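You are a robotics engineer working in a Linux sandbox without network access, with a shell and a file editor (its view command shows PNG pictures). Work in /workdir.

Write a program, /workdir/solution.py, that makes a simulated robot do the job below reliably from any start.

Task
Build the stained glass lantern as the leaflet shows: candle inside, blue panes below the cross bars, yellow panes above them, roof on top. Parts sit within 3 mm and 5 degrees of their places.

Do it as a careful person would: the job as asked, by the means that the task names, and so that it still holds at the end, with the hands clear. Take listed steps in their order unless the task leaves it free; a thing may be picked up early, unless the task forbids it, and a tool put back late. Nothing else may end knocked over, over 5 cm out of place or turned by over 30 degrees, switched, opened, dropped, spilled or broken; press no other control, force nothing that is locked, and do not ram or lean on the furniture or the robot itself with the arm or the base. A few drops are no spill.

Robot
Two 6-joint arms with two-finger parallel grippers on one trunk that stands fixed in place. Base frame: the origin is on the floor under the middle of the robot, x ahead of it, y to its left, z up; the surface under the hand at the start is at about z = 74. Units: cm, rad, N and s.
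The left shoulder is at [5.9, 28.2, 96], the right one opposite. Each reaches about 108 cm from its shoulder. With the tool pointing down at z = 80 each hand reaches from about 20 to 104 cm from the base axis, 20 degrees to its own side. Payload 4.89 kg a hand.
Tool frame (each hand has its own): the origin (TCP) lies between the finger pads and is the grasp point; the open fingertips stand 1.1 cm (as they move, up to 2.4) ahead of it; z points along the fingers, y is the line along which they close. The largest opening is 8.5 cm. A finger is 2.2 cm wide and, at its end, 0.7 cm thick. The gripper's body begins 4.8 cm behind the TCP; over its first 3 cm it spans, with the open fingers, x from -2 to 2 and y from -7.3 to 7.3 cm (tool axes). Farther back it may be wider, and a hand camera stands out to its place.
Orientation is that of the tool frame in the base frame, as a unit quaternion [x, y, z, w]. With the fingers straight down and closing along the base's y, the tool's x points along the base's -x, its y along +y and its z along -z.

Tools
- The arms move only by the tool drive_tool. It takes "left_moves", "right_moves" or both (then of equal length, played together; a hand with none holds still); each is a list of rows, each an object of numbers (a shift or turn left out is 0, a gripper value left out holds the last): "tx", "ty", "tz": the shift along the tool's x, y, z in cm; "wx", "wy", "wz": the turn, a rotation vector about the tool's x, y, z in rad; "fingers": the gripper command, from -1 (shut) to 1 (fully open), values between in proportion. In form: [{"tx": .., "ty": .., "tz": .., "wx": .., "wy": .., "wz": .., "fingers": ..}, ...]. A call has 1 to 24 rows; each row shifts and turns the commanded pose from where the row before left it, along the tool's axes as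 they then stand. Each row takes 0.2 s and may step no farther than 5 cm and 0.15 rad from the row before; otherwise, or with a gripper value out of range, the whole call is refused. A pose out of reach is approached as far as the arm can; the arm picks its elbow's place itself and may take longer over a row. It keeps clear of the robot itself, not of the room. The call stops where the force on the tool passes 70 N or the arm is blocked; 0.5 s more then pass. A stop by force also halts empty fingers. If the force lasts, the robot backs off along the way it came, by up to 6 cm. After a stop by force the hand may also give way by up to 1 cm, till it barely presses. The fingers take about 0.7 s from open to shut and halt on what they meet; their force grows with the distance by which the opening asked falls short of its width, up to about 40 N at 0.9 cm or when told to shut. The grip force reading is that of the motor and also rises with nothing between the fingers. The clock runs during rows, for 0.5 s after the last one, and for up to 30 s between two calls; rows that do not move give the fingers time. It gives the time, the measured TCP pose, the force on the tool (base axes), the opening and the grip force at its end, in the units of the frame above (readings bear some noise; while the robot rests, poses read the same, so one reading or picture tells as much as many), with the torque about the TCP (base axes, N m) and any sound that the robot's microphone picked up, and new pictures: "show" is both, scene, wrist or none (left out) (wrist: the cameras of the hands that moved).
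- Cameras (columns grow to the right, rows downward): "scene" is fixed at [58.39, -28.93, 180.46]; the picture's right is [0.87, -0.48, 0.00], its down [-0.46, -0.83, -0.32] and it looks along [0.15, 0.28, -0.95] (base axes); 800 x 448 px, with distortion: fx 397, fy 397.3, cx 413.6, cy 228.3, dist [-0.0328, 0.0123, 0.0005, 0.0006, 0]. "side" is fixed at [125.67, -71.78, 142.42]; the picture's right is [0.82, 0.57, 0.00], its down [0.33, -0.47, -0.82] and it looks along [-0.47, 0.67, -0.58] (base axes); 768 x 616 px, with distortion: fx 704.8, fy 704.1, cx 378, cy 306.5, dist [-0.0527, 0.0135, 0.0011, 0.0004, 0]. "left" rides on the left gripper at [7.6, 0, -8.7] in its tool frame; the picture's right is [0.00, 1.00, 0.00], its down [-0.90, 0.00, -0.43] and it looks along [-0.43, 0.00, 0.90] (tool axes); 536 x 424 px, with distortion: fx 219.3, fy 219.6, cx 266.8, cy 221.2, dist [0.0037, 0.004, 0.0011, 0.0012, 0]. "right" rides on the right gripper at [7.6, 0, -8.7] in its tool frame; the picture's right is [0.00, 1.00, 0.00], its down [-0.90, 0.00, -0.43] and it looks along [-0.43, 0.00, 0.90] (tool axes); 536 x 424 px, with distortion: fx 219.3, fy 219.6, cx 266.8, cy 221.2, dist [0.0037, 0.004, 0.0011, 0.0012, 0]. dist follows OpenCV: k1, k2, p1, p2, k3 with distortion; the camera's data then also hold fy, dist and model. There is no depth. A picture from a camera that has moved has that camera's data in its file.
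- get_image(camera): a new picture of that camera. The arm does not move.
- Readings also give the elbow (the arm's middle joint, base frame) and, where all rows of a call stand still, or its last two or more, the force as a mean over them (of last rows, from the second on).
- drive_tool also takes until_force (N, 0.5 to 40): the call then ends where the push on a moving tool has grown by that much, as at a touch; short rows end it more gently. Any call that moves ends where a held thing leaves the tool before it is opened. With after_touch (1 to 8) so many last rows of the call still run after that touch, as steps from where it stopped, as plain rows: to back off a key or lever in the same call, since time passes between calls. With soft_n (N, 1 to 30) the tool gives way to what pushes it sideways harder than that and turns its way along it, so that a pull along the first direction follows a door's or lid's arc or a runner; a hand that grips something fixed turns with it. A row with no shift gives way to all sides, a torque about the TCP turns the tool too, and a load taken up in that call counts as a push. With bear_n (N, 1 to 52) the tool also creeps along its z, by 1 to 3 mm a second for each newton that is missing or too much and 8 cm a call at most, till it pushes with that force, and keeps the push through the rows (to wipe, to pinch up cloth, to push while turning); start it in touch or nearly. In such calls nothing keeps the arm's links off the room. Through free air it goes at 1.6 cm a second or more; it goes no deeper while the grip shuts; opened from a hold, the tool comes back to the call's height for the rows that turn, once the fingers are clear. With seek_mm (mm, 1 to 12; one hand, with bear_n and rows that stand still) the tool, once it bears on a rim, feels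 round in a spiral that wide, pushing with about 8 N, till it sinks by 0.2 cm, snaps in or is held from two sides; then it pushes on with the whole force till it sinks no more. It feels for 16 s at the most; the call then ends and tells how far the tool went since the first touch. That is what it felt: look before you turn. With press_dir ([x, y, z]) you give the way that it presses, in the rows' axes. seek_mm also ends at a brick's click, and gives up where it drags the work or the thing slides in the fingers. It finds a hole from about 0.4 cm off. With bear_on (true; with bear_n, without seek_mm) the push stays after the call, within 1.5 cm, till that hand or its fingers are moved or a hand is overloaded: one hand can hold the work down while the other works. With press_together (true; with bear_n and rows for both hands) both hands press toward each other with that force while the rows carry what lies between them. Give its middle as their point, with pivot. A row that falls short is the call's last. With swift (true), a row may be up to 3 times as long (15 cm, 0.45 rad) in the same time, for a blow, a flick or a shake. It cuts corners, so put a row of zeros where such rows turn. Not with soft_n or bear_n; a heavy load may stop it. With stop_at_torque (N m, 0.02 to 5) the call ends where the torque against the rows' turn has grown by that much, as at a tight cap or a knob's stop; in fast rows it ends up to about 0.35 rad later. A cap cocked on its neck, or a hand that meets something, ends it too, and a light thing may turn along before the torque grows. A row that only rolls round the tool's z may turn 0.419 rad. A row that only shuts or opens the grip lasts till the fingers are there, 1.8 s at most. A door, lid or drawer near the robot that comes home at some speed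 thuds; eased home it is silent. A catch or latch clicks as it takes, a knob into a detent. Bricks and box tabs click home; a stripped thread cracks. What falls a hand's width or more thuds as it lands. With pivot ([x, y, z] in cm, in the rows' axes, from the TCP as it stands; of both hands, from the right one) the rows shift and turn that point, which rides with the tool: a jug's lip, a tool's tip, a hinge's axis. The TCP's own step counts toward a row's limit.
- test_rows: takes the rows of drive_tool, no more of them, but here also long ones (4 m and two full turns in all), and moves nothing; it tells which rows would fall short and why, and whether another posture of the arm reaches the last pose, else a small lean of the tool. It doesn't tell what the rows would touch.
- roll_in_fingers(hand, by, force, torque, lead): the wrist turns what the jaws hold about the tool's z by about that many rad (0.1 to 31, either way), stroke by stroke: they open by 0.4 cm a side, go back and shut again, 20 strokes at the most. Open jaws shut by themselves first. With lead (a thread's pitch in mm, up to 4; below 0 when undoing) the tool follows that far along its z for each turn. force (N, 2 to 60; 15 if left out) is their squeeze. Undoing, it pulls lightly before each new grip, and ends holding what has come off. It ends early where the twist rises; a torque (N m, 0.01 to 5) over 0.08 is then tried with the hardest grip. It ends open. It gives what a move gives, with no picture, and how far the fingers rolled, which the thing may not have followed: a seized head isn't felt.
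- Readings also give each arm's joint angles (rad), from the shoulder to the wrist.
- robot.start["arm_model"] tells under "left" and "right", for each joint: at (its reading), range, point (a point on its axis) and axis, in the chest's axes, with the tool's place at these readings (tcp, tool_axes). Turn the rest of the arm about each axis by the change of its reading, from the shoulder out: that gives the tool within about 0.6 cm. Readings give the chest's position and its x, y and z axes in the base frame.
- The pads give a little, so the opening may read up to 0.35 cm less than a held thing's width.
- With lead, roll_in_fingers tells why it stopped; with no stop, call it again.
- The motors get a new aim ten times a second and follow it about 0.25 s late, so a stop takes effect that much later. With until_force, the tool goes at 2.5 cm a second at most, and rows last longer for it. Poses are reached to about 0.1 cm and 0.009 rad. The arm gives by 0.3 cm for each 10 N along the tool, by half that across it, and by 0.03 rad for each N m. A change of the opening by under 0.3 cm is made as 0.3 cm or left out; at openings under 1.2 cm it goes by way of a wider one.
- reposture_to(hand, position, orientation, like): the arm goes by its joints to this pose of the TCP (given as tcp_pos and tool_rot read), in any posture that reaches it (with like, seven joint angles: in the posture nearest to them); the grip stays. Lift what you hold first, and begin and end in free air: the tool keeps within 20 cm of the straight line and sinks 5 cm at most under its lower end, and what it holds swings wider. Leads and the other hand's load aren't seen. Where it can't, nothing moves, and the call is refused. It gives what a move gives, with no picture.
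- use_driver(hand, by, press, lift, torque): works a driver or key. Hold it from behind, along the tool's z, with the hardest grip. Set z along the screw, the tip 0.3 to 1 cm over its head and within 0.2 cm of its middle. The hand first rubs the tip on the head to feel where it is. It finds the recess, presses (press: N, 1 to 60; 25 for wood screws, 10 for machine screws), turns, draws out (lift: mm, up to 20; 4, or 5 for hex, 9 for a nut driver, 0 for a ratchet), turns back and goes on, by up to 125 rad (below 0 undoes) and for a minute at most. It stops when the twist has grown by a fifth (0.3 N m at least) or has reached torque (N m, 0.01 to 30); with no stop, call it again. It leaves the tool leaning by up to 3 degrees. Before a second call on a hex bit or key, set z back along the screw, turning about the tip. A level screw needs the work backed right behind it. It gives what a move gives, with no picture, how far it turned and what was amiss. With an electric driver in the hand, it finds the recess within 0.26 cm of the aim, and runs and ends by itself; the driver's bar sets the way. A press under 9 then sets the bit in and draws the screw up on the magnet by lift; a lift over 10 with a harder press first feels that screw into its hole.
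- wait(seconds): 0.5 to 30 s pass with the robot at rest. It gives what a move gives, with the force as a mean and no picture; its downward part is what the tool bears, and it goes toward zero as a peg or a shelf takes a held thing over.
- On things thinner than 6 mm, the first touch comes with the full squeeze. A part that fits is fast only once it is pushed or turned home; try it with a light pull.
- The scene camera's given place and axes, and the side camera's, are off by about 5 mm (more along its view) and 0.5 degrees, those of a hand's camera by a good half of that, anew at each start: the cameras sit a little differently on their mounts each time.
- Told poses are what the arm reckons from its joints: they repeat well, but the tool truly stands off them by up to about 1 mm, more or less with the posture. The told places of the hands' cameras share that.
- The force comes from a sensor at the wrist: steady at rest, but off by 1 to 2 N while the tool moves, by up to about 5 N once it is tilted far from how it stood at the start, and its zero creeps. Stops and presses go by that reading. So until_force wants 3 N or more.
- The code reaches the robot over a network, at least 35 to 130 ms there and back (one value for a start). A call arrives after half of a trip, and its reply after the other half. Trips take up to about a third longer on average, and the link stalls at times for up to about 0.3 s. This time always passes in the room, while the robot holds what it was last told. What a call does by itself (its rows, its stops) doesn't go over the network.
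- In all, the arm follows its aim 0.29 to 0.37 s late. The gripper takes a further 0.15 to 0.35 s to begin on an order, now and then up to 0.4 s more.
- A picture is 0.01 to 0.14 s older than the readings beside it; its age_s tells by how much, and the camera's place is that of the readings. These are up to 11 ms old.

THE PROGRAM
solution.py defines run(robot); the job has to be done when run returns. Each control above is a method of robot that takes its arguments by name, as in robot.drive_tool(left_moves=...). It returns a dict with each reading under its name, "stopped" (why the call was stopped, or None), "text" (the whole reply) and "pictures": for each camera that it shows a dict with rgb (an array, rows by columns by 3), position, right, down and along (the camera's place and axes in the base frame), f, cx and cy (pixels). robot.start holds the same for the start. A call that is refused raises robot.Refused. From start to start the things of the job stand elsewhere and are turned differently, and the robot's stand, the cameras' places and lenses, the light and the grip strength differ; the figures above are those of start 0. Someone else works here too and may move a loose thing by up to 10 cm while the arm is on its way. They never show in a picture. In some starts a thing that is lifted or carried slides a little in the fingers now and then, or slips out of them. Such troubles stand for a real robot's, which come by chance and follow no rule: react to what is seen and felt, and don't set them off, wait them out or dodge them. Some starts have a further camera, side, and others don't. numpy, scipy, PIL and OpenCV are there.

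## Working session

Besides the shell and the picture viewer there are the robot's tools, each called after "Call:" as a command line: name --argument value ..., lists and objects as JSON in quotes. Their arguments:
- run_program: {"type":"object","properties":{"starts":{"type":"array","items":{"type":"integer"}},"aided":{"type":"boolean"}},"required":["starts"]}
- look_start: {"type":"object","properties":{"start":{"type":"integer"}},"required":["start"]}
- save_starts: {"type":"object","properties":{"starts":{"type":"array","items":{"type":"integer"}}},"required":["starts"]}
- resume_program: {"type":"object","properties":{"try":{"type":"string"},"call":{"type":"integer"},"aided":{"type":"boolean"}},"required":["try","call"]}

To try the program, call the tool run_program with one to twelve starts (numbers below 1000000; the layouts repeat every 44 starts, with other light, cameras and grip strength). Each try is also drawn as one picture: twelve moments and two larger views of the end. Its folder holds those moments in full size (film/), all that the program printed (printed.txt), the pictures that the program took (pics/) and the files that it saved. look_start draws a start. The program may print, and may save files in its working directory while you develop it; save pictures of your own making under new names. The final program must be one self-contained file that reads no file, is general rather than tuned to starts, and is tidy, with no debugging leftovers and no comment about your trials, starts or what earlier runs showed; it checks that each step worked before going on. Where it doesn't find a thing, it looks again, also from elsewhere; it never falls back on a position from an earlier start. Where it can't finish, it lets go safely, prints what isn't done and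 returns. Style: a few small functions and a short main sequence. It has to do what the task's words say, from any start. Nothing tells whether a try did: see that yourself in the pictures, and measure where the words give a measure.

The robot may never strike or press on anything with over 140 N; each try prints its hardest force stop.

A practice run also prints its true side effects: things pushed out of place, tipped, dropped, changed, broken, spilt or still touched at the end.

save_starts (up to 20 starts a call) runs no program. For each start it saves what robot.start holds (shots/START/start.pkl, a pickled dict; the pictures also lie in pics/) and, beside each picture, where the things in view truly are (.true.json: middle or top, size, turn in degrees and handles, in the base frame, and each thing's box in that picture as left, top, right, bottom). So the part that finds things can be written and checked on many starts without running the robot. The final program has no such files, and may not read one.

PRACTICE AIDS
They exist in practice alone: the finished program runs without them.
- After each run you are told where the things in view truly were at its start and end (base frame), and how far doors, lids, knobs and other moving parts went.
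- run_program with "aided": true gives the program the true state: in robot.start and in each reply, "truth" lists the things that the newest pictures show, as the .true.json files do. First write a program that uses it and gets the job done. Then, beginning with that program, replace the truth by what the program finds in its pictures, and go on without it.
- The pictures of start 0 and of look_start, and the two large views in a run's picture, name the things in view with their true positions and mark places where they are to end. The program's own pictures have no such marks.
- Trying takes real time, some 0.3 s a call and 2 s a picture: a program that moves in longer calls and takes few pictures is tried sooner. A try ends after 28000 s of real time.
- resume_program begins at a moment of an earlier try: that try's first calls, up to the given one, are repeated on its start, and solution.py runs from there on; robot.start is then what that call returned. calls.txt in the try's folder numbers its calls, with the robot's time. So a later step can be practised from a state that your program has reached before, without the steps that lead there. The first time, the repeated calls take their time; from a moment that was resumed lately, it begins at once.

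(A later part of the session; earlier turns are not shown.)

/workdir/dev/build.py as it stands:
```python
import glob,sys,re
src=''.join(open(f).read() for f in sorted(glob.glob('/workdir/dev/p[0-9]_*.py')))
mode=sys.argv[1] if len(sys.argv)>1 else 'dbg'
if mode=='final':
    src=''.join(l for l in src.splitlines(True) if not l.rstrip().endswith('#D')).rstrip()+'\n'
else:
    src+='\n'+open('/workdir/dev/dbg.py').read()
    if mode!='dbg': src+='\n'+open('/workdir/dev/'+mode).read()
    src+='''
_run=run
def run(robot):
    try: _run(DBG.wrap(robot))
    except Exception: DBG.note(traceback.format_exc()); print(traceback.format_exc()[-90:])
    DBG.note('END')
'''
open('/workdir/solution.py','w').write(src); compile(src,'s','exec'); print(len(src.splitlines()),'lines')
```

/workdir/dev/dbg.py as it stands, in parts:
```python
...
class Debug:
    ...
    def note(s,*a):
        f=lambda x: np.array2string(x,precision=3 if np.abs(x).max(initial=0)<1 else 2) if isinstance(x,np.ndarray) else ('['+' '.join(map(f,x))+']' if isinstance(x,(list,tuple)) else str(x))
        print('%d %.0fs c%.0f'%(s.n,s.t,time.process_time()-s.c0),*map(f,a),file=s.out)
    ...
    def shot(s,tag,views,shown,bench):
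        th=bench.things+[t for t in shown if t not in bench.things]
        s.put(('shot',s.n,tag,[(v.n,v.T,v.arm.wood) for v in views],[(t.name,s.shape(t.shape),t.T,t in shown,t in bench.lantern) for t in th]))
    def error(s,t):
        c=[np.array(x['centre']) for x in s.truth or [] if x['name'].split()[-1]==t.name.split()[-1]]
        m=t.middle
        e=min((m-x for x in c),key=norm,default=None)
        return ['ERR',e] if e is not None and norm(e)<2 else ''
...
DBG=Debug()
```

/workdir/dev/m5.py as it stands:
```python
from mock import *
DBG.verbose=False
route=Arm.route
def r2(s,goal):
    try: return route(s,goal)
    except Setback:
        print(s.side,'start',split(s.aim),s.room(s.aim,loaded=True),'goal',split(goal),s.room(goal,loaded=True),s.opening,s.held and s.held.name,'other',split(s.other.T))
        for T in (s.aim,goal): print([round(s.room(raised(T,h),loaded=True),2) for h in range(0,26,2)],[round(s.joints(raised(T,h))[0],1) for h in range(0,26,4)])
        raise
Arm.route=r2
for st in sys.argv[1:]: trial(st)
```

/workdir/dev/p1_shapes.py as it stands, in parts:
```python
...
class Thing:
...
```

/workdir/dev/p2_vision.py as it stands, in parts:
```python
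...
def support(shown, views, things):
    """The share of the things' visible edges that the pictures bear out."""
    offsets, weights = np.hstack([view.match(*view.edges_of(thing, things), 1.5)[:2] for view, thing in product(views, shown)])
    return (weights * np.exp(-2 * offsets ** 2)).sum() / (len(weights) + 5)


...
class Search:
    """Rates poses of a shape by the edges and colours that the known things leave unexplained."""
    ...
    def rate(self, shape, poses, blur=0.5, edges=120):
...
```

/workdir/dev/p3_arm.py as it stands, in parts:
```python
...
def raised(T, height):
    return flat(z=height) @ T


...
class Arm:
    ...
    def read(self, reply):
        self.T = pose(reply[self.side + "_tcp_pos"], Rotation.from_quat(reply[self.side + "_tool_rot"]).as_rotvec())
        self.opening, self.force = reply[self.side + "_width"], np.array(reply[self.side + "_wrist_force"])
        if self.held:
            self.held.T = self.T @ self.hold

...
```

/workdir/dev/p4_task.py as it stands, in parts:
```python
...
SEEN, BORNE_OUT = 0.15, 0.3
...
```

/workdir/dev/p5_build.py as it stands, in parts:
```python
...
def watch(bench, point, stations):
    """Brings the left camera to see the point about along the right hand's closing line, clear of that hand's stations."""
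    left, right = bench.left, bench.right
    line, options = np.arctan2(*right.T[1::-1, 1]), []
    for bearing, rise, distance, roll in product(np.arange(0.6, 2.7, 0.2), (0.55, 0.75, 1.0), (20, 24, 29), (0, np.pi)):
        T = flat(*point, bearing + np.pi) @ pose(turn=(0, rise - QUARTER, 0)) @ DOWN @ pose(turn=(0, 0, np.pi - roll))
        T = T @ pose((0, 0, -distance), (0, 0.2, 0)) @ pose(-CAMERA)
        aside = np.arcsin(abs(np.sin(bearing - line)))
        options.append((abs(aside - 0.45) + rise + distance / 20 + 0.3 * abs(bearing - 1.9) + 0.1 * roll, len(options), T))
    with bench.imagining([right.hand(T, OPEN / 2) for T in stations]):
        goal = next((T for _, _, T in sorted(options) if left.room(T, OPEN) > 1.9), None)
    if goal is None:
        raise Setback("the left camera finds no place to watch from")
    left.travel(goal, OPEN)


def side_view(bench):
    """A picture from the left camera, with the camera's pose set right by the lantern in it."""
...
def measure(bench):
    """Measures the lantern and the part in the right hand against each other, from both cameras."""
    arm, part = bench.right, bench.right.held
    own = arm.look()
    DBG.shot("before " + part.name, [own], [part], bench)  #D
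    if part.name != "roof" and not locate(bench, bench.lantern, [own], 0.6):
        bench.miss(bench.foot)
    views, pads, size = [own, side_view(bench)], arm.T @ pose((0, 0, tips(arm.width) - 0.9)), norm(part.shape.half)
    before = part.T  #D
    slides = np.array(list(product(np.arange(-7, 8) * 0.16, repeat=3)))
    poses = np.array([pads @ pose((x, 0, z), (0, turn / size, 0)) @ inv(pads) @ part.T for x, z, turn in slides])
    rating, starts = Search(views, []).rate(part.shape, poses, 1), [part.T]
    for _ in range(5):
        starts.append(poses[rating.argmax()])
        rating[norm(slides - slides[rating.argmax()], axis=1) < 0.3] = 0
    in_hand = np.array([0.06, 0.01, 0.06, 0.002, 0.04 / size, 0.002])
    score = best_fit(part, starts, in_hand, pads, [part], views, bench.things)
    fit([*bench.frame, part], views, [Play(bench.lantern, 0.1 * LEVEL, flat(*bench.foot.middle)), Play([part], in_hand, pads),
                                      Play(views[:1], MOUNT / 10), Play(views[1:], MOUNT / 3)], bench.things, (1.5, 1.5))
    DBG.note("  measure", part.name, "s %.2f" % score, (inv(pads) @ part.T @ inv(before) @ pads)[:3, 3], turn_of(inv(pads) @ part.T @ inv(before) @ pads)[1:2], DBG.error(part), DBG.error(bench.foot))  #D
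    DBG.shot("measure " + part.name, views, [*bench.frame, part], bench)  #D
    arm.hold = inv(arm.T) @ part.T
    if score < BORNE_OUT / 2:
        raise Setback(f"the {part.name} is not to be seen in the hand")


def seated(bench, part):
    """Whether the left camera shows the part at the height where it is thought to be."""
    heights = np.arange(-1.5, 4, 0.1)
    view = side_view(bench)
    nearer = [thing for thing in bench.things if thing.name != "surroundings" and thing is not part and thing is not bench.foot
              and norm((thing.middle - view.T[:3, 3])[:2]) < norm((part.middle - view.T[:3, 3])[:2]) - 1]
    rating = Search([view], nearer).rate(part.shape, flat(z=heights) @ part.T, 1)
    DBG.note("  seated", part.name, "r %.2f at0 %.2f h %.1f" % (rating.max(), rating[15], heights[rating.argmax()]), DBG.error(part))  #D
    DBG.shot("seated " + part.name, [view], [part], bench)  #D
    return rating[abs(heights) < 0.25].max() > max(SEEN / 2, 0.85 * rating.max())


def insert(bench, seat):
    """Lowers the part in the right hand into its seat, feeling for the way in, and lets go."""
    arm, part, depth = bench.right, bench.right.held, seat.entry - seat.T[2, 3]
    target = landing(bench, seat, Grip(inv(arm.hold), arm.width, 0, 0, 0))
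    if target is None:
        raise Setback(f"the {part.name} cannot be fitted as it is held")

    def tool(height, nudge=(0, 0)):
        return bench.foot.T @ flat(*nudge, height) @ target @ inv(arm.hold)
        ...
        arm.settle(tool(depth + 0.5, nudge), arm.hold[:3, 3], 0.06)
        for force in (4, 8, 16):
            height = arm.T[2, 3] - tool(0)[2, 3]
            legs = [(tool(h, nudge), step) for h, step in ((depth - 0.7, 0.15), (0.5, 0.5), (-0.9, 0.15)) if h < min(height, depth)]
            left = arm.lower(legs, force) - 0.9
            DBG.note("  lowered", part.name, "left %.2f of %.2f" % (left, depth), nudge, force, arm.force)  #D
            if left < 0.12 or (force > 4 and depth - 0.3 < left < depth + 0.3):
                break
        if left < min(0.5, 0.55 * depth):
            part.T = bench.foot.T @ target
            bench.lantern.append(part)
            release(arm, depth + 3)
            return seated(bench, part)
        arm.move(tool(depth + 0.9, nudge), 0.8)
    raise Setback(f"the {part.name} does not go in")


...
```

View /tmp/a.png

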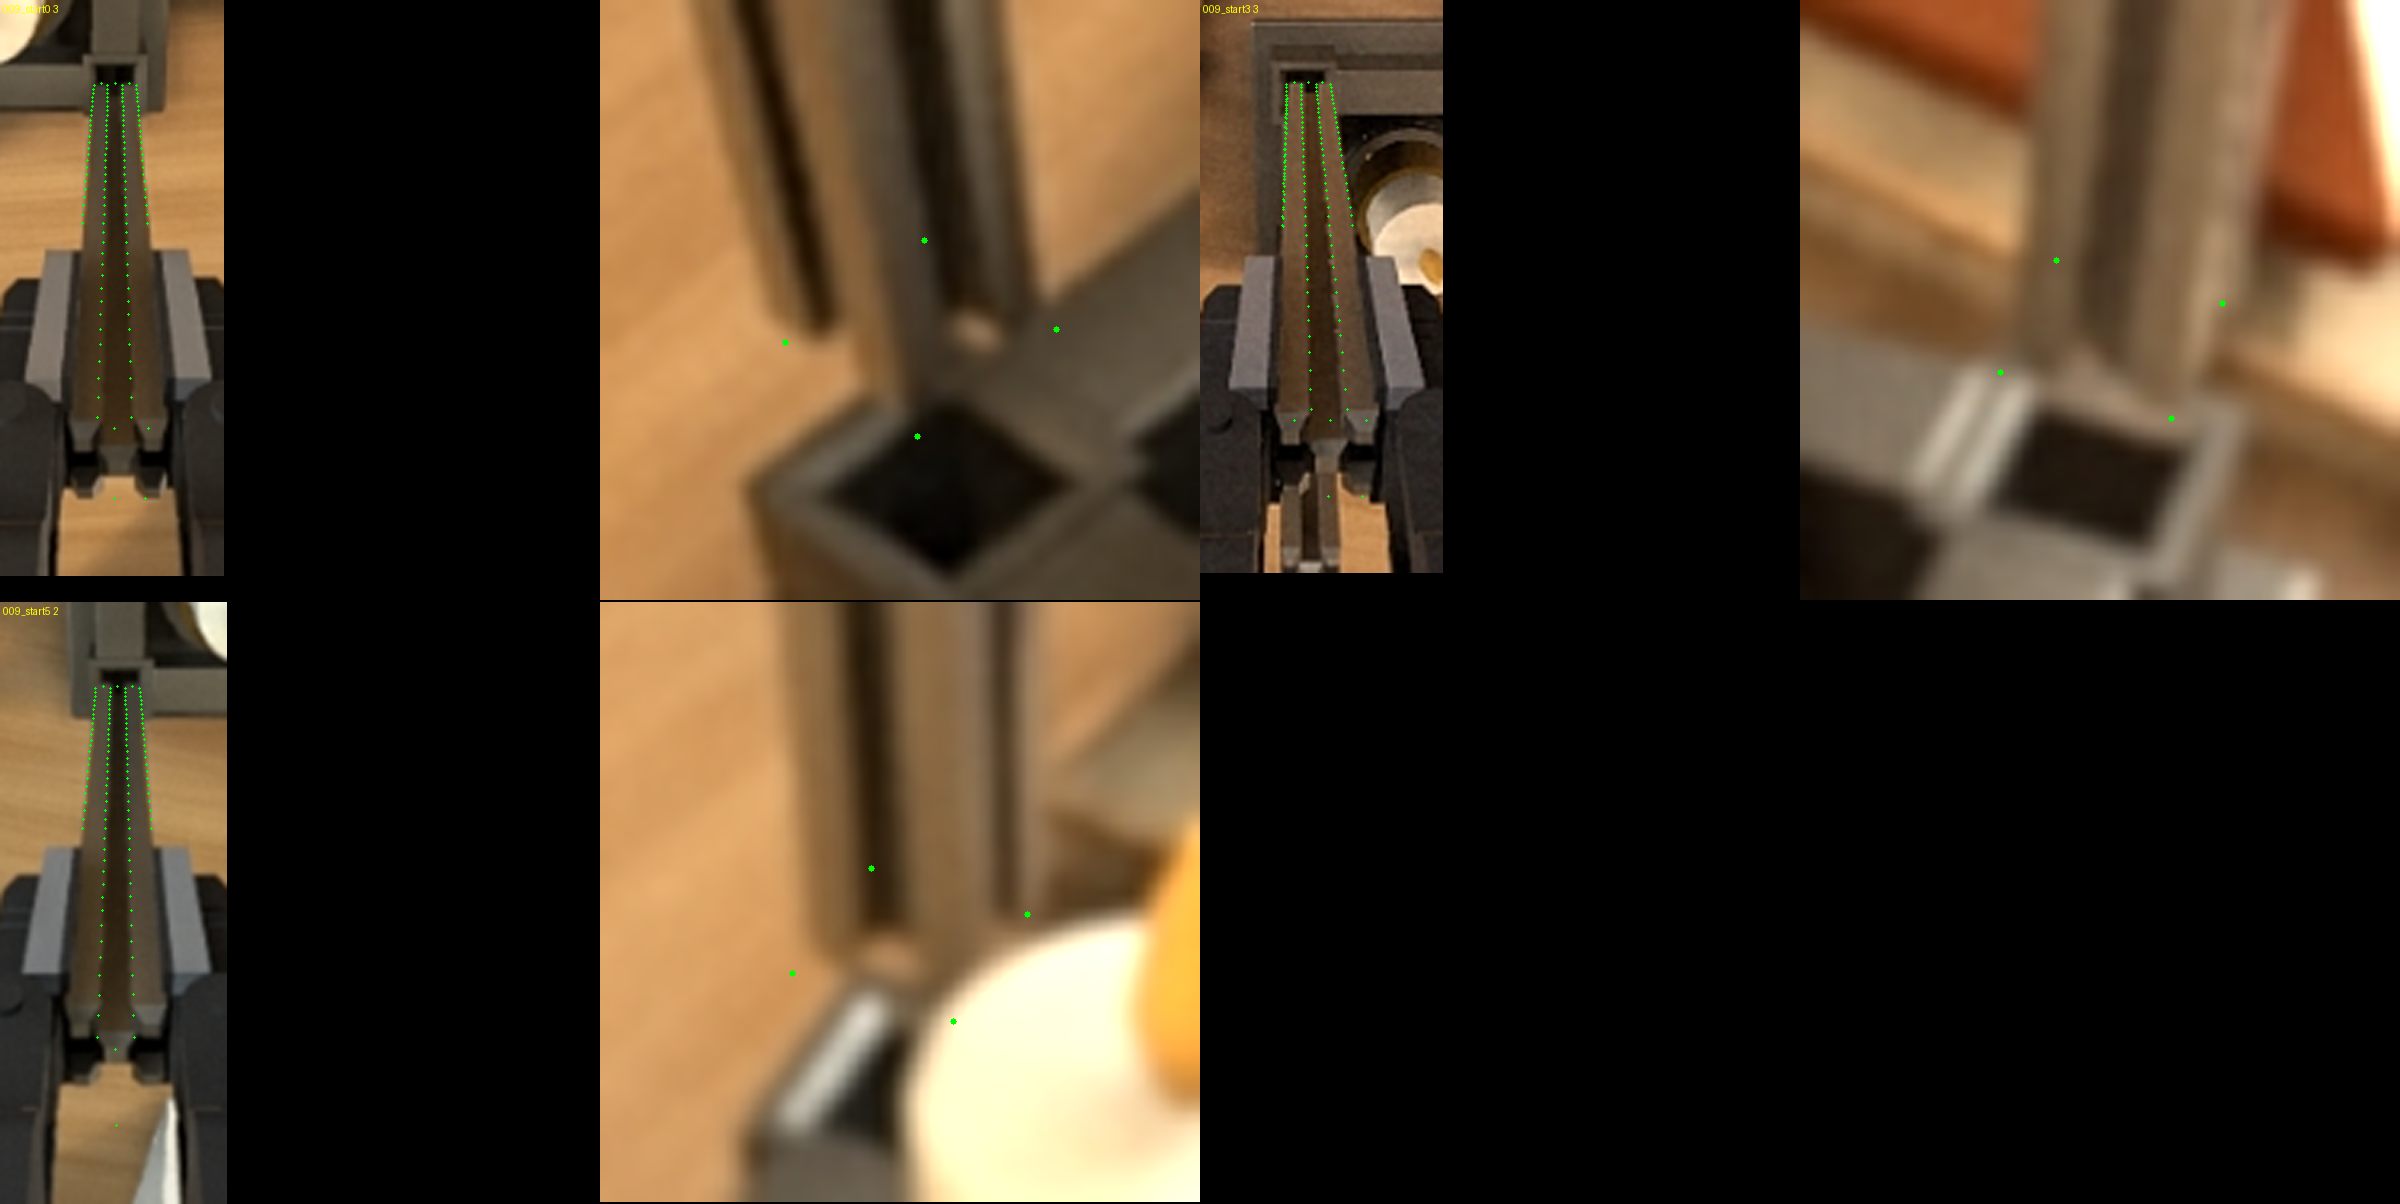

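```bash
cd /workdir/dev; python - <<'E'
s=open('p5_build.py').read()
s=s.replace("rating, starts = Search(views, []).rate(part.shape, poses, 1), [part.T]\n    for _ in range(5):","rating, starts = Search(views, []).rate(part.shape, poses, 1) * (1 - 0.1 * norm(slides, axis=1)), [part.T]\n    for _ in range(8):")
s=s.replace("abs(aside - 0.45) + rise","aside + rise")
s=s.replace("if left < min(0.5, 0.55 * depth):","if left < min(1.3, 0.55 * depth):")
a=s.index('def seated'); b=s.index('def insert')
s=s[:a]+'''def seated(bench, part):
    """Whether the left camera shows the part at the height where it is thought to be."""
    heights = np.arange(-1.5, 4, 0.1)
    view = side_view(bench)
    others = [thing for thing in bench.things if thing is not part]
    rating = np.array([support([Thing(part.name, part.shape, raised(part.T, h))], [view], others) for h in heights])
    DBG.note("  seated", part.name, "s %.2f at0 %.2f h %.1f" % (rating.max(), rating[15], heights[rating.argmax()]), DBG.error(part))  #D
    DBG.shot("seated " + part.name, [view], [part], bench)  #D
    return rating[abs(heights) < 0.25].max() > max(SEEN / 2, 0.85 * rating.max())


'''+s[b:]
open('p5_build.py','w').write(s)
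E
(python rs.py 008_start0 008_start1 008_start2 008_start3 008_start4 008_start5 > /tmp/o1 & python rs.py 008_start6 008_start7 008_start8 008_start9 008_start10 008_start11 > /tmp/o2; wait); cat /tmp/o1 /tmp/o2
```

```text
008_start0 {'foot': 0.17, 'sleeve': 0.26, 'candle': 0.25, 'post': 0.31, 'pane': 0.05, 'bar': 0.18} 37
008_start1 {'foot': 0.07, 'sleeve': 0.08, 'candle': 0.15, 'post': 0.23, 'pane': 0.16, 'bar': 0.07} 37
008_start2 {'foot': 0.08, 'sleeve': 0.14, 'candle': 0.08, 'post': 0.15, 'pane': 0.07, 'bar': 1.4} 37
008_start3 {'foot': 0.15, 'sleeve': 0.08, 'candle': 0.11, 'post': 0.55, 'pane': 0.11, 'bar': 0.4} 37
008_start4 {'foot': 0.07, 'sleeve': 0.12, 'candle': 0.11, 'post': 0.42, 'pane': 0.04, 'bar': 0.27} 37
008_start5 {'foot': 0.09, 'sleeve': 0.11, 'candle': 0.14, 'post': 0.16, 'pane': 0.1, 'bar': 0.13} 37
008_start6 {'foot': 0.07, 'sleeve': 0.11, 'candle': 0.17, 'post': 0.06, 'pane': 0.07, 'bar': 0.17} 37
008_start7 {'foot': 0.11, 'sleeve': 0.14, 'candle': 0.17, 'post': 0.5, 'pane': 0.08, 'bar': 0.56} 37
008_start8 {'foot': 0.04, 'sleeve': 0.04, 'candle': 0.07, 'post': 0.26, 'pane': 0.11, 'bar': 0.17} 37
008_start9 {'foot': 0.07, 'sleeve': 0.18, 'candle': 0.19, 'post': 0.09, 'pane': 0.19, 'bar': 0.21} 37
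008_start10 {'foot': 0.15, 'sleeve': 0.19, 'candle': 0.2, 'post': 0.26, 'pane': 0.1, 'bar': 0.16} 37
008_start11 {'foot': 0.13, 'sleeve': 0.07, 'candle': 0.12, 'post': 0.12, 'pane': 0.06, 'bar': 0.91} 37
```

```bash
cd /workdir/dev; export OMP_NUM_THREADS=1 OPENBLAS_NUM_THREADS=1; (python m5.py 0 1 2 3 4 5 > /tmp/o1 2>&1 & python m5.py 6 7 8 9 10 11 > /tmp/o2 2>&1; wait); cat /tmp/o1 /tmp/o2; python build.py
```

```text
0 ok 20 sim 785 calls 369 cpu 31
1 ok 20 sim 776 calls 365 cpu 34
2 ok 20 sim 761 calls 354 cpu 31
3 ok 20 sim 748 calls 351 cpu 32
4 ok 20 sim 747 calls 345 cpu 34
5 ok 20 sim 801 calls 371 cpu 33
6 ok 20 sim 785 calls 360 cpu 28
7 ok 20 sim 793 calls 374 cpu 34
8 ok 20 sim 791 calls 370 cpu 34
9 ok 20 sim 771 calls 366 cpu 35
10 ok 20 sim 810 calls 386 cpu 49
11 ok 20 sim 762 calls 345 cpu 37
1304 lines
```

Call:
run_program --starts '[0,1,2,3,5,7,8,12,13,15]' --aided true

```text
start 0: the program ran to its end; ended at 1099 s after 675 calls; force stops 0; side effects: none; picture: runs/010_start0/film.png
truly, at the start (base frame, cm): lantern foot middle [88.4, -12.3, 75.6], turned 85.0 degrees; candle sleeve middle [70.8, -24.1, 76.0], turned -89.0 degrees; battery candle middle [72.1, -33.9, 77.8], turned 177.0 degrees; corner post middle [79.1, -38.4, 82.1], turned -89.0 degrees; lantern pane middle [84.8, 21.7, 77.3], turned -90.0 degrees; lantern pane middle [74.4, 21.7, 77.3], turned -90.0 degrees; cross bar middle [84.8, 3.1, 75.1], turned -90.0 degrees; corner post middle [79.2, -45.2, 82.1], turned -89.0 degrees; lantern pane middle [84.8, 12.5, 77.3], turned -90.0 degrees; lantern pane middle [74.4, 12.5, 77.3], turned -90.0 degrees; cross bar middle [77.3, 4.7, 75.1], turned 41.0 degrees; corner post middle [72.1, -38.6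, 82.1], turned -89.0 degrees; lantern pane middle [79.6, 21.7, 77.3], turned -90.0 degrees; lantern pane middle [69.2, 21.7, 77.3], turned -90.0 degrees; cross bar middle [82.4, -2.7, 74.5], turned 9.0 degrees; corner post middle [72.2, -45.4, 82.1], turned -89.0 degrees
truly, at the end (base frame, cm): lantern foot middle [81.6, -12.4, 75.6], turned 85.0 degrees; candle sleeve middle [81.6, -12.4, 78.0], turned -83.0 degrees; battery candle middle [81.5, -12.3, 80.2], turned -139.0 degrees; corner post middle [77.4, -15.8, 82.3], turned -96.0 degrees; lantern pane middle [79.9, 3.9, 77.3], turned -135.0 degrees; lantern pane middle [74.3, 21.7, 77.3], turned -90.0 degrees; cross bar middle [84.7, 3.1, 75.1], turned -90.0 degrees; corner post middle [78.1, -8.3, 82.3], turned -95.0 degrees; lantern pane middle [81.3, -16.1, 79.9], turned 175.0 degrees; lantern pane middle [74.3, 12.5, 77.3], turned -90.0 degrees; cross bar middle [77.2, 4.7, 75.1], turned 41.0 degrees; corner post middle [85.0, -16.5, 82.3], turned -95.0 degrees; lantern pane middle [81.9, -8.5, 79.9], turned 175.0 degrees; lantern pane middle [69.1, 21.7, 77.3], turned -90.0 degrees; cross bar middle [82.4, -2.7, 74.5], turned 9.0 degrees; corner post middle [85.7, -8.9, 82.3], turned -95.0 degrees
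se Setback("the foot is not to be found")
<run_path>.Setback: the foot is not to be found

start 1: the program ran to its end; ended at 1283 s after 807 calls; force stops 0; side effects: none; picture: runs/010_start1/film.png
truly, at the start (base frame, cm): lantern foot middle [81.7, -11.7, 75.6], turned -97.0 degrees; candle sleeve middle [70.0, -24.0, 76.0], turned -90.0 degrees; battery candle middle [82.3, -40.8, 77.8], turned -77.0 degrees; corner post middle [78.0, -38.5, 82.1], turned -90.0 degrees; lantern pane middle [84.8, 21.7, 77.3], turned -90.0 degrees; lantern pane middle [74.4, 21.7, 77.3], turned -90.0 degrees; cross bar middle [76.1, -2.2, 74.5], turned -178.0 degrees; corner post middle [78.0, -45.3, 82.1], turned -90.0 degrees; lantern pane middle [84.8, 12.5, 77.3], turned -90.0 degrees; lantern pane middle [74.4, 12.5, 77.3], turned -90.0 degrees; cross bar middle [81.9, 4.5, 75.1], turned -54.0 degrees; corner post middle [71.0, -38.5, 82.1], turned -90.0 degrees; lantern pane middle [79.6, 21.7, 77.3], turned -90.0 degrees; lantern pane middle [69.2, 21.7, 77.3], turned -90.0 degrees; cross bar middle [74.4, 3.1, 75.1], turned -90.0 degrees; corner post middle [71.0, -45.3, 82.1], turned -90.0 degrees
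truly, at the end (base frame, cm): lantern foot middle [81.7, -11.7, 75.6], turned -97.0 degrees; candle sleeve middle [81.7, -11.8, 78.0], turned -100.0 degrees; battery candle middle [81.7, -11.8, 80.2], turned -82.0 degrees; corner post middle [78.4, -7.5, 82.3], turned -99.0 degrees; lantern pane middle [77.9, -11.3, 79.9], turned -96.0 degrees; lantern pane middle [74.4, 21.7, 77.3], turned -90.0 degrees; cross bar middle [76.1, -2.2, 74.5], turned -178.0 degrees; corner post middle [77.5, -15.0, 82.3], turned -97.0 degrees; lantern pane middle [81.2, -15.4, 79.9], turned 173.0 degrees; lantern pane middle [74.4, 12.5, 77.3], turned -90.0 degrees; cross bar middle [81.9, 4.5, 75.1], turned -54.0 degrees; corner post middle [86.0, -8.2, 82.3], turned -97.0 degrees; lantern pane middle [82.4, -8.7, 79.9], turned 171.0 degrees; lantern pane middle [69.2, 21.7, 77.3], turned -90.0 degrees; cross bar middle [74.4, 3.1, 75.1], turned -90.0 degrees; corner post middle [85.0, -15.9, 82.3], turned -97.0 degrees
se Setback("the foot is not to be found")
<run_path>.Setback: the foot is not to be found

start 2: the program ran to its end; ended at 1010 s after 669 calls; force stops 0; side effects: none; picture: runs/010_start2/film.png
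truly, at the start (base frame, cm): lantern foot middle [89.7, -14.8, 75.6], turned 81.0 degrees; candle sleeve middle [70.8, -29.0, 76.0], turned -86.0 degrees; battery candle middle [71.3, -36.0, 77.8], turned -86.0 degrees; corner post middle [79.7, -43.0, 82.1], turned -86.0 degrees; lantern pane middle [84.8, 16.7, 77.3], turned -90.0 degrees; lantern pane middle [74.4, 16.7, 77.3], turned -90.0 degrees; cross bar middle [84.8, -1.9, 75.1], turned -90.0 degrees; corner post middle [80.1, -49.8, 82.1], turned -86.0 degrees; lantern pane middle [84.8, 7.5, 77.3], turned -90.0 degrees; lantern pane middle [74.4, 7.5, 77.3], turned -90.0 degrees; cross bar middle [75.3, -10.5, 74.5], turned -67.0 degrees; corner post middle [72.7, -43.4, 82.1], turned -86.0 degrees; lantern pane middle [79.6, 16.7, 77.3], turned -90.0 degrees; lantern pane middle [69.2, 16.7, 77.3], turned -90.0 degrees; cross bar middle [74.4, -1.9, 75.1], turned -90.0 degrees; corner post middle [73.1, -50.2, 82.1], turned -86.0 degrees
truly, at the end (base frame, cm): lantern foot middle [82.9, -16.7, 75.6], turned 81.0 degrees; candle sleeve middle [83.0, -16.7, 78.0], turned -97.0 degrees; battery candle middle [83.0, -16.8, 80.2], turned -68.0 degrees; corner post middle [78.6, -19.8, 82.3], turned -99.0 degrees; lantern pane middle [84.8, 16.7, 77.3], turned -90.0 degrees; lantern pane middle [74.4, 16.7, 77.3], turned -90.0 degrees; cross bar middle [84.8, -1.9, 75.1], turned -90.0 degrees; corner post middle [79.8, -12.3, 82.3], turned -99.0 degrees; lantern pane middle [82.3, -20.4, 79.9], turned 171.0 degrees; lantern pane middle [74.4, 7.5, 77.3], turned -90.0 degrees; cross bar middle [75.3, -10.5, 74.5], turned -67.0 degrees; corner post middle [86.0, -21.1, 82.3], turned -99.0 degrees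; lantern pane middle [81.4, -0.6, 77.3], turned -90.0 degrees; lantern pane middle [69.2, 16.7, 77.3], turned -90.0 degrees; cross bar middle [74.4, -1.9, 75.1], turned -90.0 degrees; corner post middle [87.3, -13.5, 82.3], turned -99.0 degrees
se Setback("the foot is not to be found")
<run_path>.Setback: the foot is not to be found

start 3: the program ran to its end; ended at 289 s after 178 calls; force stops 0; side effects: none; picture: runs/010_start3/film.png
truly, at the start (base frame, cm): lantern foot middle [78.5, -15.8, 75.6], turned 104.0 degrees; candle sleeve middle [70.0, -28.2, 76.0], turned -90.0 degrees; battery candle middle [82.6, -44.7, 77.8], turned 172.0 degrees; corner post middle [78.0, -42.6, 82.1], turned -90.0 degrees; lantern pane middle [84.0, 17.7, 77.3], turned -85.0 degrees; lantern pane middle [73.6, 16.8, 77.3], turned -85.0 degrees; cross bar middle [85.8, -0.8, 75.1], turned -85.0 degrees; corner post middle [78.1, -49.4, 82.1], turned -90.0 degrees; lantern pane middle [84.9, 8.6, 77.3], turned -85.0 degrees; lantern pane middle [74.5, 7.6, 77.3], turned -85.0 degrees; cross bar middle [80.6, -2.7, 75.1], turned 137.0 degrees; corner post middle [71.0, -42.7, 82.1], turned -90.0 degrees; lantern pane middle [78.8, 17.2, 77.3], turned -85.0 degrees; lantern pane middle [68.5, 16.3, 77.3], turned -85.0 degrees; cross bar middle [75.4, -1.8, 75.1], turned -85.0 degrees; corner post middle [71.1, -49.5, 82.1], turned -90.0 degrees
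truly, at the end (base frame, cm): lantern foot middle [78.5, -15.7, 75.6], turned 104.0 degrees; candle sleeve middle [78.6, -15.7, 78.0], turned -95.0 degrees; battery candle middle [78.5, -15.7, 80.2], turned 174.0 degrees; corner post middle [75.8, -20.3, 82.3], turned -76.0 degrees; lantern pane middle [84.0, 17.7, 77.3], turned -85.0 degrees; lantern pane middle [73.6, 16.8, 77.3], turned -85.0 degrees; cross bar middle [85.8, -0.8, 75.1], turned -85.0 degrees; corner post middle [81.3, -11.1, 82.3], turned -75.0 degrees; lantern pane middle [84.9, 8.6, 77.3], turned -85.0 degrees; lantern pane middle [74.5, 7.6, 77.3], turned -85.0 degrees; cross bar middle [80.6, -2.7, 75.1], turned 137.0 degrees; corner post middle [83.1, -18.5, 82.3], turned -76.0 degrees; lantern pane middle [78.8, 17.2, 77.3], turned -85.0 degrees; lantern pane middle [68.5, 16.3, 77.3], turned -85.0 degrees; cross bar middle [75.4, -1.8, 75.1], turned -85.0 degrees; corner post middle [74.6, -24.2, 75.6], turned -82.0 degrees
etback(f"no hand can take a {parts[0].name}")
<run_path>.Setback: no hand can take a post

start 5: the program ran to its end; ended at 867 s after 556 calls; force stops 0; side effects: none; picture: runs/010_start5/film.png
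truly, at the start (base frame, cm): lantern foot middle [80.0, -5.5, 75.6], turned -168.0 degrees; candle sleeve middle [71.1, -19.1, 76.0], turned -87.0 degrees; battery candle middle [71.5, -26.1, 77.8], turned -87.0 degrees; corner post middle [79.9, -33.1, 82.1], turned -87.0 degrees; lantern pane middle [84.8, 26.7, 77.3], turned -90.0 degrees; lantern pane middle [74.4, 26.7, 77.3], turned -90.0 degrees; cross bar middle [84.8, 8.1, 75.1], turned -90.0 degrees; corner post middle [80.3, -39.9, 82.1], turned -87.0 degrees; lantern pane middle [84.8, 17.5, 77.3], turned -90.0 degrees; lantern pane middle [74.4, 17.5, 77.3], turned -90.0 degrees; cross bar middle [79.6, 8.1, 75.1], turned -90.0 degrees; corner post middle [72.9, -33.5, 82.1], turned -87.0 degrees; lantern pane middle [79.6, 26.7, 77.3], turned -90.0 degrees; lantern pane middle [69.2, 26.7, 77.3], turned -90.0 degrees; cross bar middle [74.4, 8.1, 75.1], turned -90.0 degrees; corner post middle [73.3, -40.3, 82.1], turned -87.0 degrees
truly, at the end (base frame, cm): lantern foot middle [80.0, -5.5, 75.6], turned -168.0 degrees; candle sleeve middle [79.9, -5.6, 78.0], turned -83.0 degrees; battery candle middle [79.9, -5.6, 80.2], turned -48.0 degrees; corner post middle [75.5, -2.6, 82.3], turned -78.0 degrees; lantern pane middle [84.8, 26.7, 77.3], turned -90.0 degrees; lantern pane middle [74.4, 26.7, 77.3], turned -90.0 degrees; cross bar middle [84.8, 8.1, 75.1], turned -90.0 degrees; corner post middle [77.1, -10.0, 82.3], turned -78.0 degrees; lantern pane middle [80.9, -9.2, 79.9], turned 13.0 degrees; lantern pane middle [74.4, 17.5, 77.3], turned -90.0 degrees; cross bar middle [79.6, 8.1, 75.1], turned -90.0 degrees; corner post middle [83.0, -1.0, 82.3], turned -78.0 degrees; lantern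 pane middle [77.1, 9.3, 77.3], turned -90.0 degrees; lantern pane middle [69.2, 26.7, 77.3], turned -90.0 degrees; cross bar middle [74.4, 8.1, 75.1], turned -90.0 degrees; corner post middle [84.5, -8.5, 82.3], turned -78.0 degrees
se Setback("the foot is not to be found")
<run_path>.Setback: the foot is not to be found

start 7: the program ran to its end; ended at 1137 s after 704 calls; force stops 0; side effects: none; picture: runs/010_start7/film.png
truly, at the start (base frame, cm): lantern foot middle [91.3, -16.5, 75.6], turned 69.0 degrees; candle sleeve middle [75.0, -29.0, 76.0], turned -90.0 degrees; battery candle middle [88.2, -42.1, 77.8], turned -19.0 degrees; corner post middle [83.0, -43.5, 82.1], turned -90.0 degrees; lantern pane middle [90.2, 15.9, 77.3], turned -90.0 degrees; lantern pane middle [79.8, 16.0, 77.3], turned -90.0 degrees; cross bar middle [90.1, -2.7, 75.1], turned -90.0 degrees; corner post middle [83.0, -50.3, 82.1], turned -90.0 degrees; lantern pane middle [90.1, 6.7, 77.3], turned -90.0 degrees; lantern pane middle [79.7, 6.8, 77.3], turned -90.0 degrees; cross bar middle [84.9, -2.7, 75.1], turned -90.0 degrees; corner post middle [76.0, -43.5, 82.1], turned -90.0 degrees; lantern pane middle [85.0, 15.9, 77.3], turned -90.0 degrees; lantern pane middle [74.6, 16.0, 77.3], turned -90.0 degrees; cross bar middle [79.7, -2.6, 75.1], turned -90.0 degrees; corner post middle [76.0, -50.3, 82.1], turned -90.0 degrees
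truly, at the end (base frame, cm): lantern foot middle [83.4, -17.6, 75.6], turned 76.0 degrees; candle sleeve middle [83.4, -17.6, 78.0], turned -101.0 degrees; battery candle middle [83.3, -17.6, 80.2], turned -16.0 degrees; corner post middle [78.8, -20.3, 82.3], turned -104.0 degrees; lantern pane middle [90.1, 15.9, 77.3], turned -90.0 degrees; lantern pane middle [79.7, 16.0, 77.3], turned -90.0 degrees; cross bar middle [90.0, -2.7, 75.1], turned -90.0 degrees; corner post middle [80.6, -13.0, 82.3], turned -104.0 degrees; lantern pane middle [82.5, -21.4, 79.9], turned 166.0 degrees; lantern pane middle [79.7, 6.8, 77.3], turned -90.0 degrees; cross bar middle [84.8, -2.7, 75.1], turned -90.0 degrees; corner post middle [86.1, -22.2, 82.3], turned -104.0 degrees; lantern pane middle [81.9, 0.9, 77.3], turned -90.0 degrees; lantern pane middle [74.6, 16.0, 77.3], turned -90.0 degrees; cross bar middle [79.6, -2.6, 75.1], turned -90.0 degrees; corner post middle [88.0, -14.8, 82.3], turned -104.0 degrees
se Setback("the foot is not to be found")
<run_path>.Setback: the foot is not to be found

start 8: the program ran to its end; ended at 894 s after 512 calls; force stops 0; side effects: lamp bar3 is still touched; picture: runs/010_start8/film.png
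truly, at the start (base frame, cm): lantern foot middle [92.1, -24.7, 75.6], turned 1.0 degrees; candle sleeve middle [79.2, -38.6, 76.0], turned -99.0 degrees; battery candle middle [78.1, -45.5, 77.8], turned -99.0 degrees; corner post middle [84.8, -54.2, 82.1], turned -99.0 degrees; lantern pane middle [89.8, 6.7, 77.3], turned -90.0 degrees; lantern pane middle [79.4, 6.7, 77.3], turned -90.0 degrees; cross bar middle [90.6, -12.8, 75.1], turned -73.0 degrees; corner post middle [83.7, -60.9, 82.1], turned -99.0 degrees; lantern pane middle [89.8, -2.5, 77.3], turned -90.0 degrees; lantern pane middle [79.4, -2.5, 77.3], turned -90.0 degrees; cross bar middle [79.2, -19.9, 74.5], turned -170.0 degrees; corner post middle [77.9, -53.1, 82.1], turned -99.0 degrees; lantern pane middle [84.6, 6.7, 77.3], turned -90.0 degrees; lantern pane middle [74.2, 6.7, 77.3], turned -90.0 degrees; cross bar middle [79.4, -11.9, 75.1], turned -90.0 degrees; corner post middle [76.8, -59.8, 82.1], turned -99.0 degrees
truly, at the end (base frame, cm): lantern foot middle [85.6, -26.2, 75.6], turned 0.0 degrees; candle sleeve middle [85.6, -26.3, 78.0], turned -85.0 degrees; battery candle middle [85.6, -26.4, 80.2], turned -111.0 degrees; corner post middle [81.7, -30.0, 82.3], turned -91.0 degrees; lantern pane middle [81.8, -26.2, 79.9], turned -90.0 degrees; lantern pane middle [79.4, 6.7, 77.3], turned -90.0 degrees; cross bar middle [90.6, -12.8, 75.1], turned -73.0 degrees; corner post middle [81.8, -22.4, 82.3], turned -90.0 degrees; lantern pane middle [74.5, -17.9, 74.7], turned -179.0 degrees; lantern pane middle [79.4, -2.5, 77.3], turned -90.0 degrees; cross bar middle [84.5, -12.9, 75.1], turned 180.0 degrees; corner post middle [89.3, -30.0, 82.3], turned -90.0 degrees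; lantern pane middle [85.6, -30.0, 79.9], turned 180.0 degrees; lantern pane middle [74.2, 6.7, 77.3], turned -90.0 degrees; cross bar middle [79.4, -11.9, 75.1], turned -90.0 degrees; corner post middle [89.4, -22.4, 82.3], turned -90.0 degrees
put the {part.name} down")
<run_path>.Setback: there is no room to put the cross bar down

start 12: the program ran to its end; ended at 610 s after 317 calls; force stops 0; side effects: none; picture: runs/010_start12/film.png
truly, at the start (base frame, cm): lantern foot middle [82.1, -5.8, 75.6], turned -73.0 degrees; candle sleeve middle [76.5, -20.5, 76.0], turned -148.0 degrees; battery candle middle [90.1, -34.2, 77.8], turned -161.0 degrees; corner post middle [85.1, -33.4, 82.1], turned -92.0 degrees; lantern pane middle [89.8, 27.6, 77.3], turned -89.0 degrees; lantern pane middle [79.4, 27.5, 77.3], turned -89.0 degrees; cross bar middle [90.0, 9.0, 75.1], turned -89.0 degrees; corner post middle [84.8, -40.2, 82.1], turned -92.0 degrees; lantern pane middle [89.9, 18.4, 77.3], turned -89.0 degrees; lantern pane middle [79.5, 18.3, 77.3], turned -89.0 degrees; cross bar middle [82.1, 7.2, 75.1], turned 27.0 degrees; corner post middle [78.1, -33.1, 82.1], turned -92.0 degrees; lantern pane middle [84.6, 27.5, 77.3], turned -89.0 degrees; lantern pane middle [74.2, 27.4, 77.3], turned -89.0 degrees; cross bar middle [82.3, 16.1, 75.1], turned 89.0 degrees; corner post middle [77.8, -39.9, 82.1], turned -92.0 degrees
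truly, at the end (base frame, cm): lantern foot middle [78.2, -5.9, 75.6], turned -74.0 degrees; candle sleeve middle [78.2, -5.9, 78.0], turned -154.0 degrees; battery candle middle [78.2, -5.9, 80.2], turned -14.0 degrees; corner post middle [73.5, -3.2, 82.3], turned -74.0 degrees; lantern pane middle [80.3, 10.1, 75.4], turned -177.0 degrees; lantern pane middle [79.6, 27.5, 77.3], turned -90.0 degrees; cross bar middle [90.0, 8.9, 75.1], turned -90.0 degrees; corner post middle [80.8, -1.2, 82.3], turned -74.0 degrees; lantern pane middle [81.9, -4.8, 79.9], turned 106.0 degrees; lantern pane middle [79.6, 18.4, 77.3], turned -90.0 degrees; cross bar middle [82.3, 6.7, 75.1], turned 18.0 degrees; corner post middle [75.6, -10.6, 82.3], turned -74.0 degrees; lantern pane middle [80.3, 11.2, 75.4], turned 177.0 degrees; lantern pane middle [74.4, 27.4, 77.3], turned -90.0 degrees; cross bar middle [82.4, 16.1, 75.1], turned 89.0 degrees; corner post middle [82.9, -8.5, 82.3], turned -74.0 degrees
k(f"no hand can take a {parts[0].name}")
<run_path>.Setback: no hand can take a blue pane

start 13: the program ran to its end; ended at 1097 s after 702 calls; force stops 0; side effects: none; picture: runs/010_start13/film.png
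truly, at the start (base frame, cm): lantern foot middle [88.7, -16.2, 75.6], turned 167.0 degrees; candle sleeve middle [70.0, -29.0, 76.0], turned -90.0 degrees; battery candle middle [69.6, -37.3, 77.8], turned -74.0 degrees; corner post middle [78.0, -43.5, 82.1], turned -90.0 degrees; lantern pane middle [86.6, 16.4, 77.3], turned -95.0 degrees; lantern pane middle [76.3, 17.3, 77.3], turned -95.0 degrees; cross bar middle [85.0, -2.2, 75.1], turned -95.0 degrees; corner post middle [78.0, -50.3, 82.1], turned -90.0 degrees; lantern pane middle [85.8, 7.2, 77.3], turned -95.0 degrees; lantern pane middle [75.5, 8.1, 77.3], turned -95.0 degrees; cross bar middle [79.8, -1.7, 75.1], turned -95.0 degrees; corner post middle [71.0, -43.5, 82.1], turned -90.0 degrees; lantern pane middle [81.5, 16.8, 77.3], turned -95.0 degrees; lantern pane middle [71.1, 17.8, 77.3], turned -95.0 degrees; cross bar middle [74.6, -2.1, 75.1], turned 23.0 degrees; corner post middle [71.0, -50.3, 82.1], turned -90.0 degrees
truly, at the end (base frame, cm): lantern foot middle [82.8, -16.3, 75.6], turned 166.0 degrees; candle sleeve middle [82.8, -16.3, 78.0], turned -107.0 degrees; battery candle middle [82.8, -16.3, 80.2], turned -59.0 degrees; corner post middle [78.3, -19.1, 82.3], turned -104.0 degrees; lantern pane middle [82.8, -0.9, 77.3], turned 90.0 degrees; lantern pane middle [76.2, 17.3, 77.3], turned -95.0 degrees; cross bar middle [84.9, -2.2, 75.1], turned -95.0 degrees; corner post middle [80.0, -11.7, 82.3], turned -104.0 degrees; lantern pane middle [82.0, -19.9, 79.9], turned 166.0 degrees; lantern pane middle [75.4, 8.1, 77.3], turned -95.0 degrees; cross bar middle [79.8, -1.7, 75.1], turned -95.0 degrees; corner post middle [85.6, -20.9, 82.3], turned -104.0 degrees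; lantern pane middle [83.8, -12.6, 79.9], turned 166.0 degrees; lantern pane middle [71.0, 17.8, 77.3], turned -95.0 degrees; cross bar middle [74.6, -2.1, 75.1], turned 23.0 degrees; corner post middle [87.4, -13.5, 82.3], turned -104.0 degrees
se Setback("the foot is not to be found")
<run_path>.Setback: the foot is not to be found

start 15: the program ran to its end; ended at 601 s after 334 calls; force stops 0; side effects: none; picture: runs/010_start15/film.png
truly, at the start (base frame, cm): lantern foot middle [90.9, -12.1, 75.6], turned -88.0 degrees; candle sleeve middle [80.0, -24.0, 76.0], turned -90.0 degrees; battery candle middle [91.8, -36.0, 77.8], turned -174.0 degrees; corner post middle [88.0, -38.5, 82.1], turned -90.0 degrees; lantern pane middle [94.8, 21.7, 77.3], turned -90.0 degrees; lantern pane middle [84.4, 21.7, 77.3], turned -90.0 degrees; cross bar middle [89.6, -2.8, 74.5], turned 174.0 degrees; corner post middle [88.0, -45.3, 82.1], turned -90.0 degrees; lantern pane middle [94.8, 12.5, 77.3], turned -90.0 degrees; lantern pane middle [84.4, 12.5, 77.3], turned -90.0 degrees; cross bar middle [89.6, 3.1, 75.1], turned -90.0 degrees; corner post middle [81.0, -38.5, 82.1], turned -90.0 degrees; lantern pane middle [89.6, 21.7, 77.3], turned -90.0 degrees; lantern pane middle [79.2, 21.7, 77.3], turned -90.0 degrees; cross bar middle [84.4, 3.1, 75.1], turned -90.0 degrees; corner post middle [81.0, -45.3, 82.1], turned -90.0 degrees
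truly, at the end (base frame, cm): lantern foot middle [81.1, -12.0, 75.6], turned -88.0 degrees; candle sleeve middle [81.1, -12.0, 78.0], turned -86.0 degrees; battery candle middle [81.1, -11.9, 80.2], turned 97.0 degrees; corner post middle [77.4, -15.9, 82.3], turned -88.0 degrees; lantern pane middle [94.8, 21.7, 77.3], turned -90.0 degrees; lantern pane middle [84.4, 21.7, 77.3], turned -90.0 degrees; cross bar middle [89.6, -2.8, 74.5], turned 174.0 degrees; corner post middle [84.8, -8.1, 82.3], turned -88.0 degrees; lantern pane middle [94.8, 12.5, 77.3], turned -90.0 degrees; lantern pane middle [84.4, 12.5, 77.3], turned -90.0 degrees; cross bar middle [89.6, 3.1, 75.1], turned -90.0 degrees; corner post middle [77.2, -8.3, 82.3], turned 2.0 degrees; lantern pane middle [81.3, -15.8, 79.9], turned -178.0 degrees; lantern pane middle [79.2, 21.7, 77.3], turned -90.0 degrees; cross bar middle [84.4, 3.1, 75.1], turned -90.0 degrees; corner post middle [85.0, -15.7, 82.3], turned -88.0 degrees
k(f"no hand can take a {parts[0].name}")
<run_path>.Setback: no hand can take a blue pane
```

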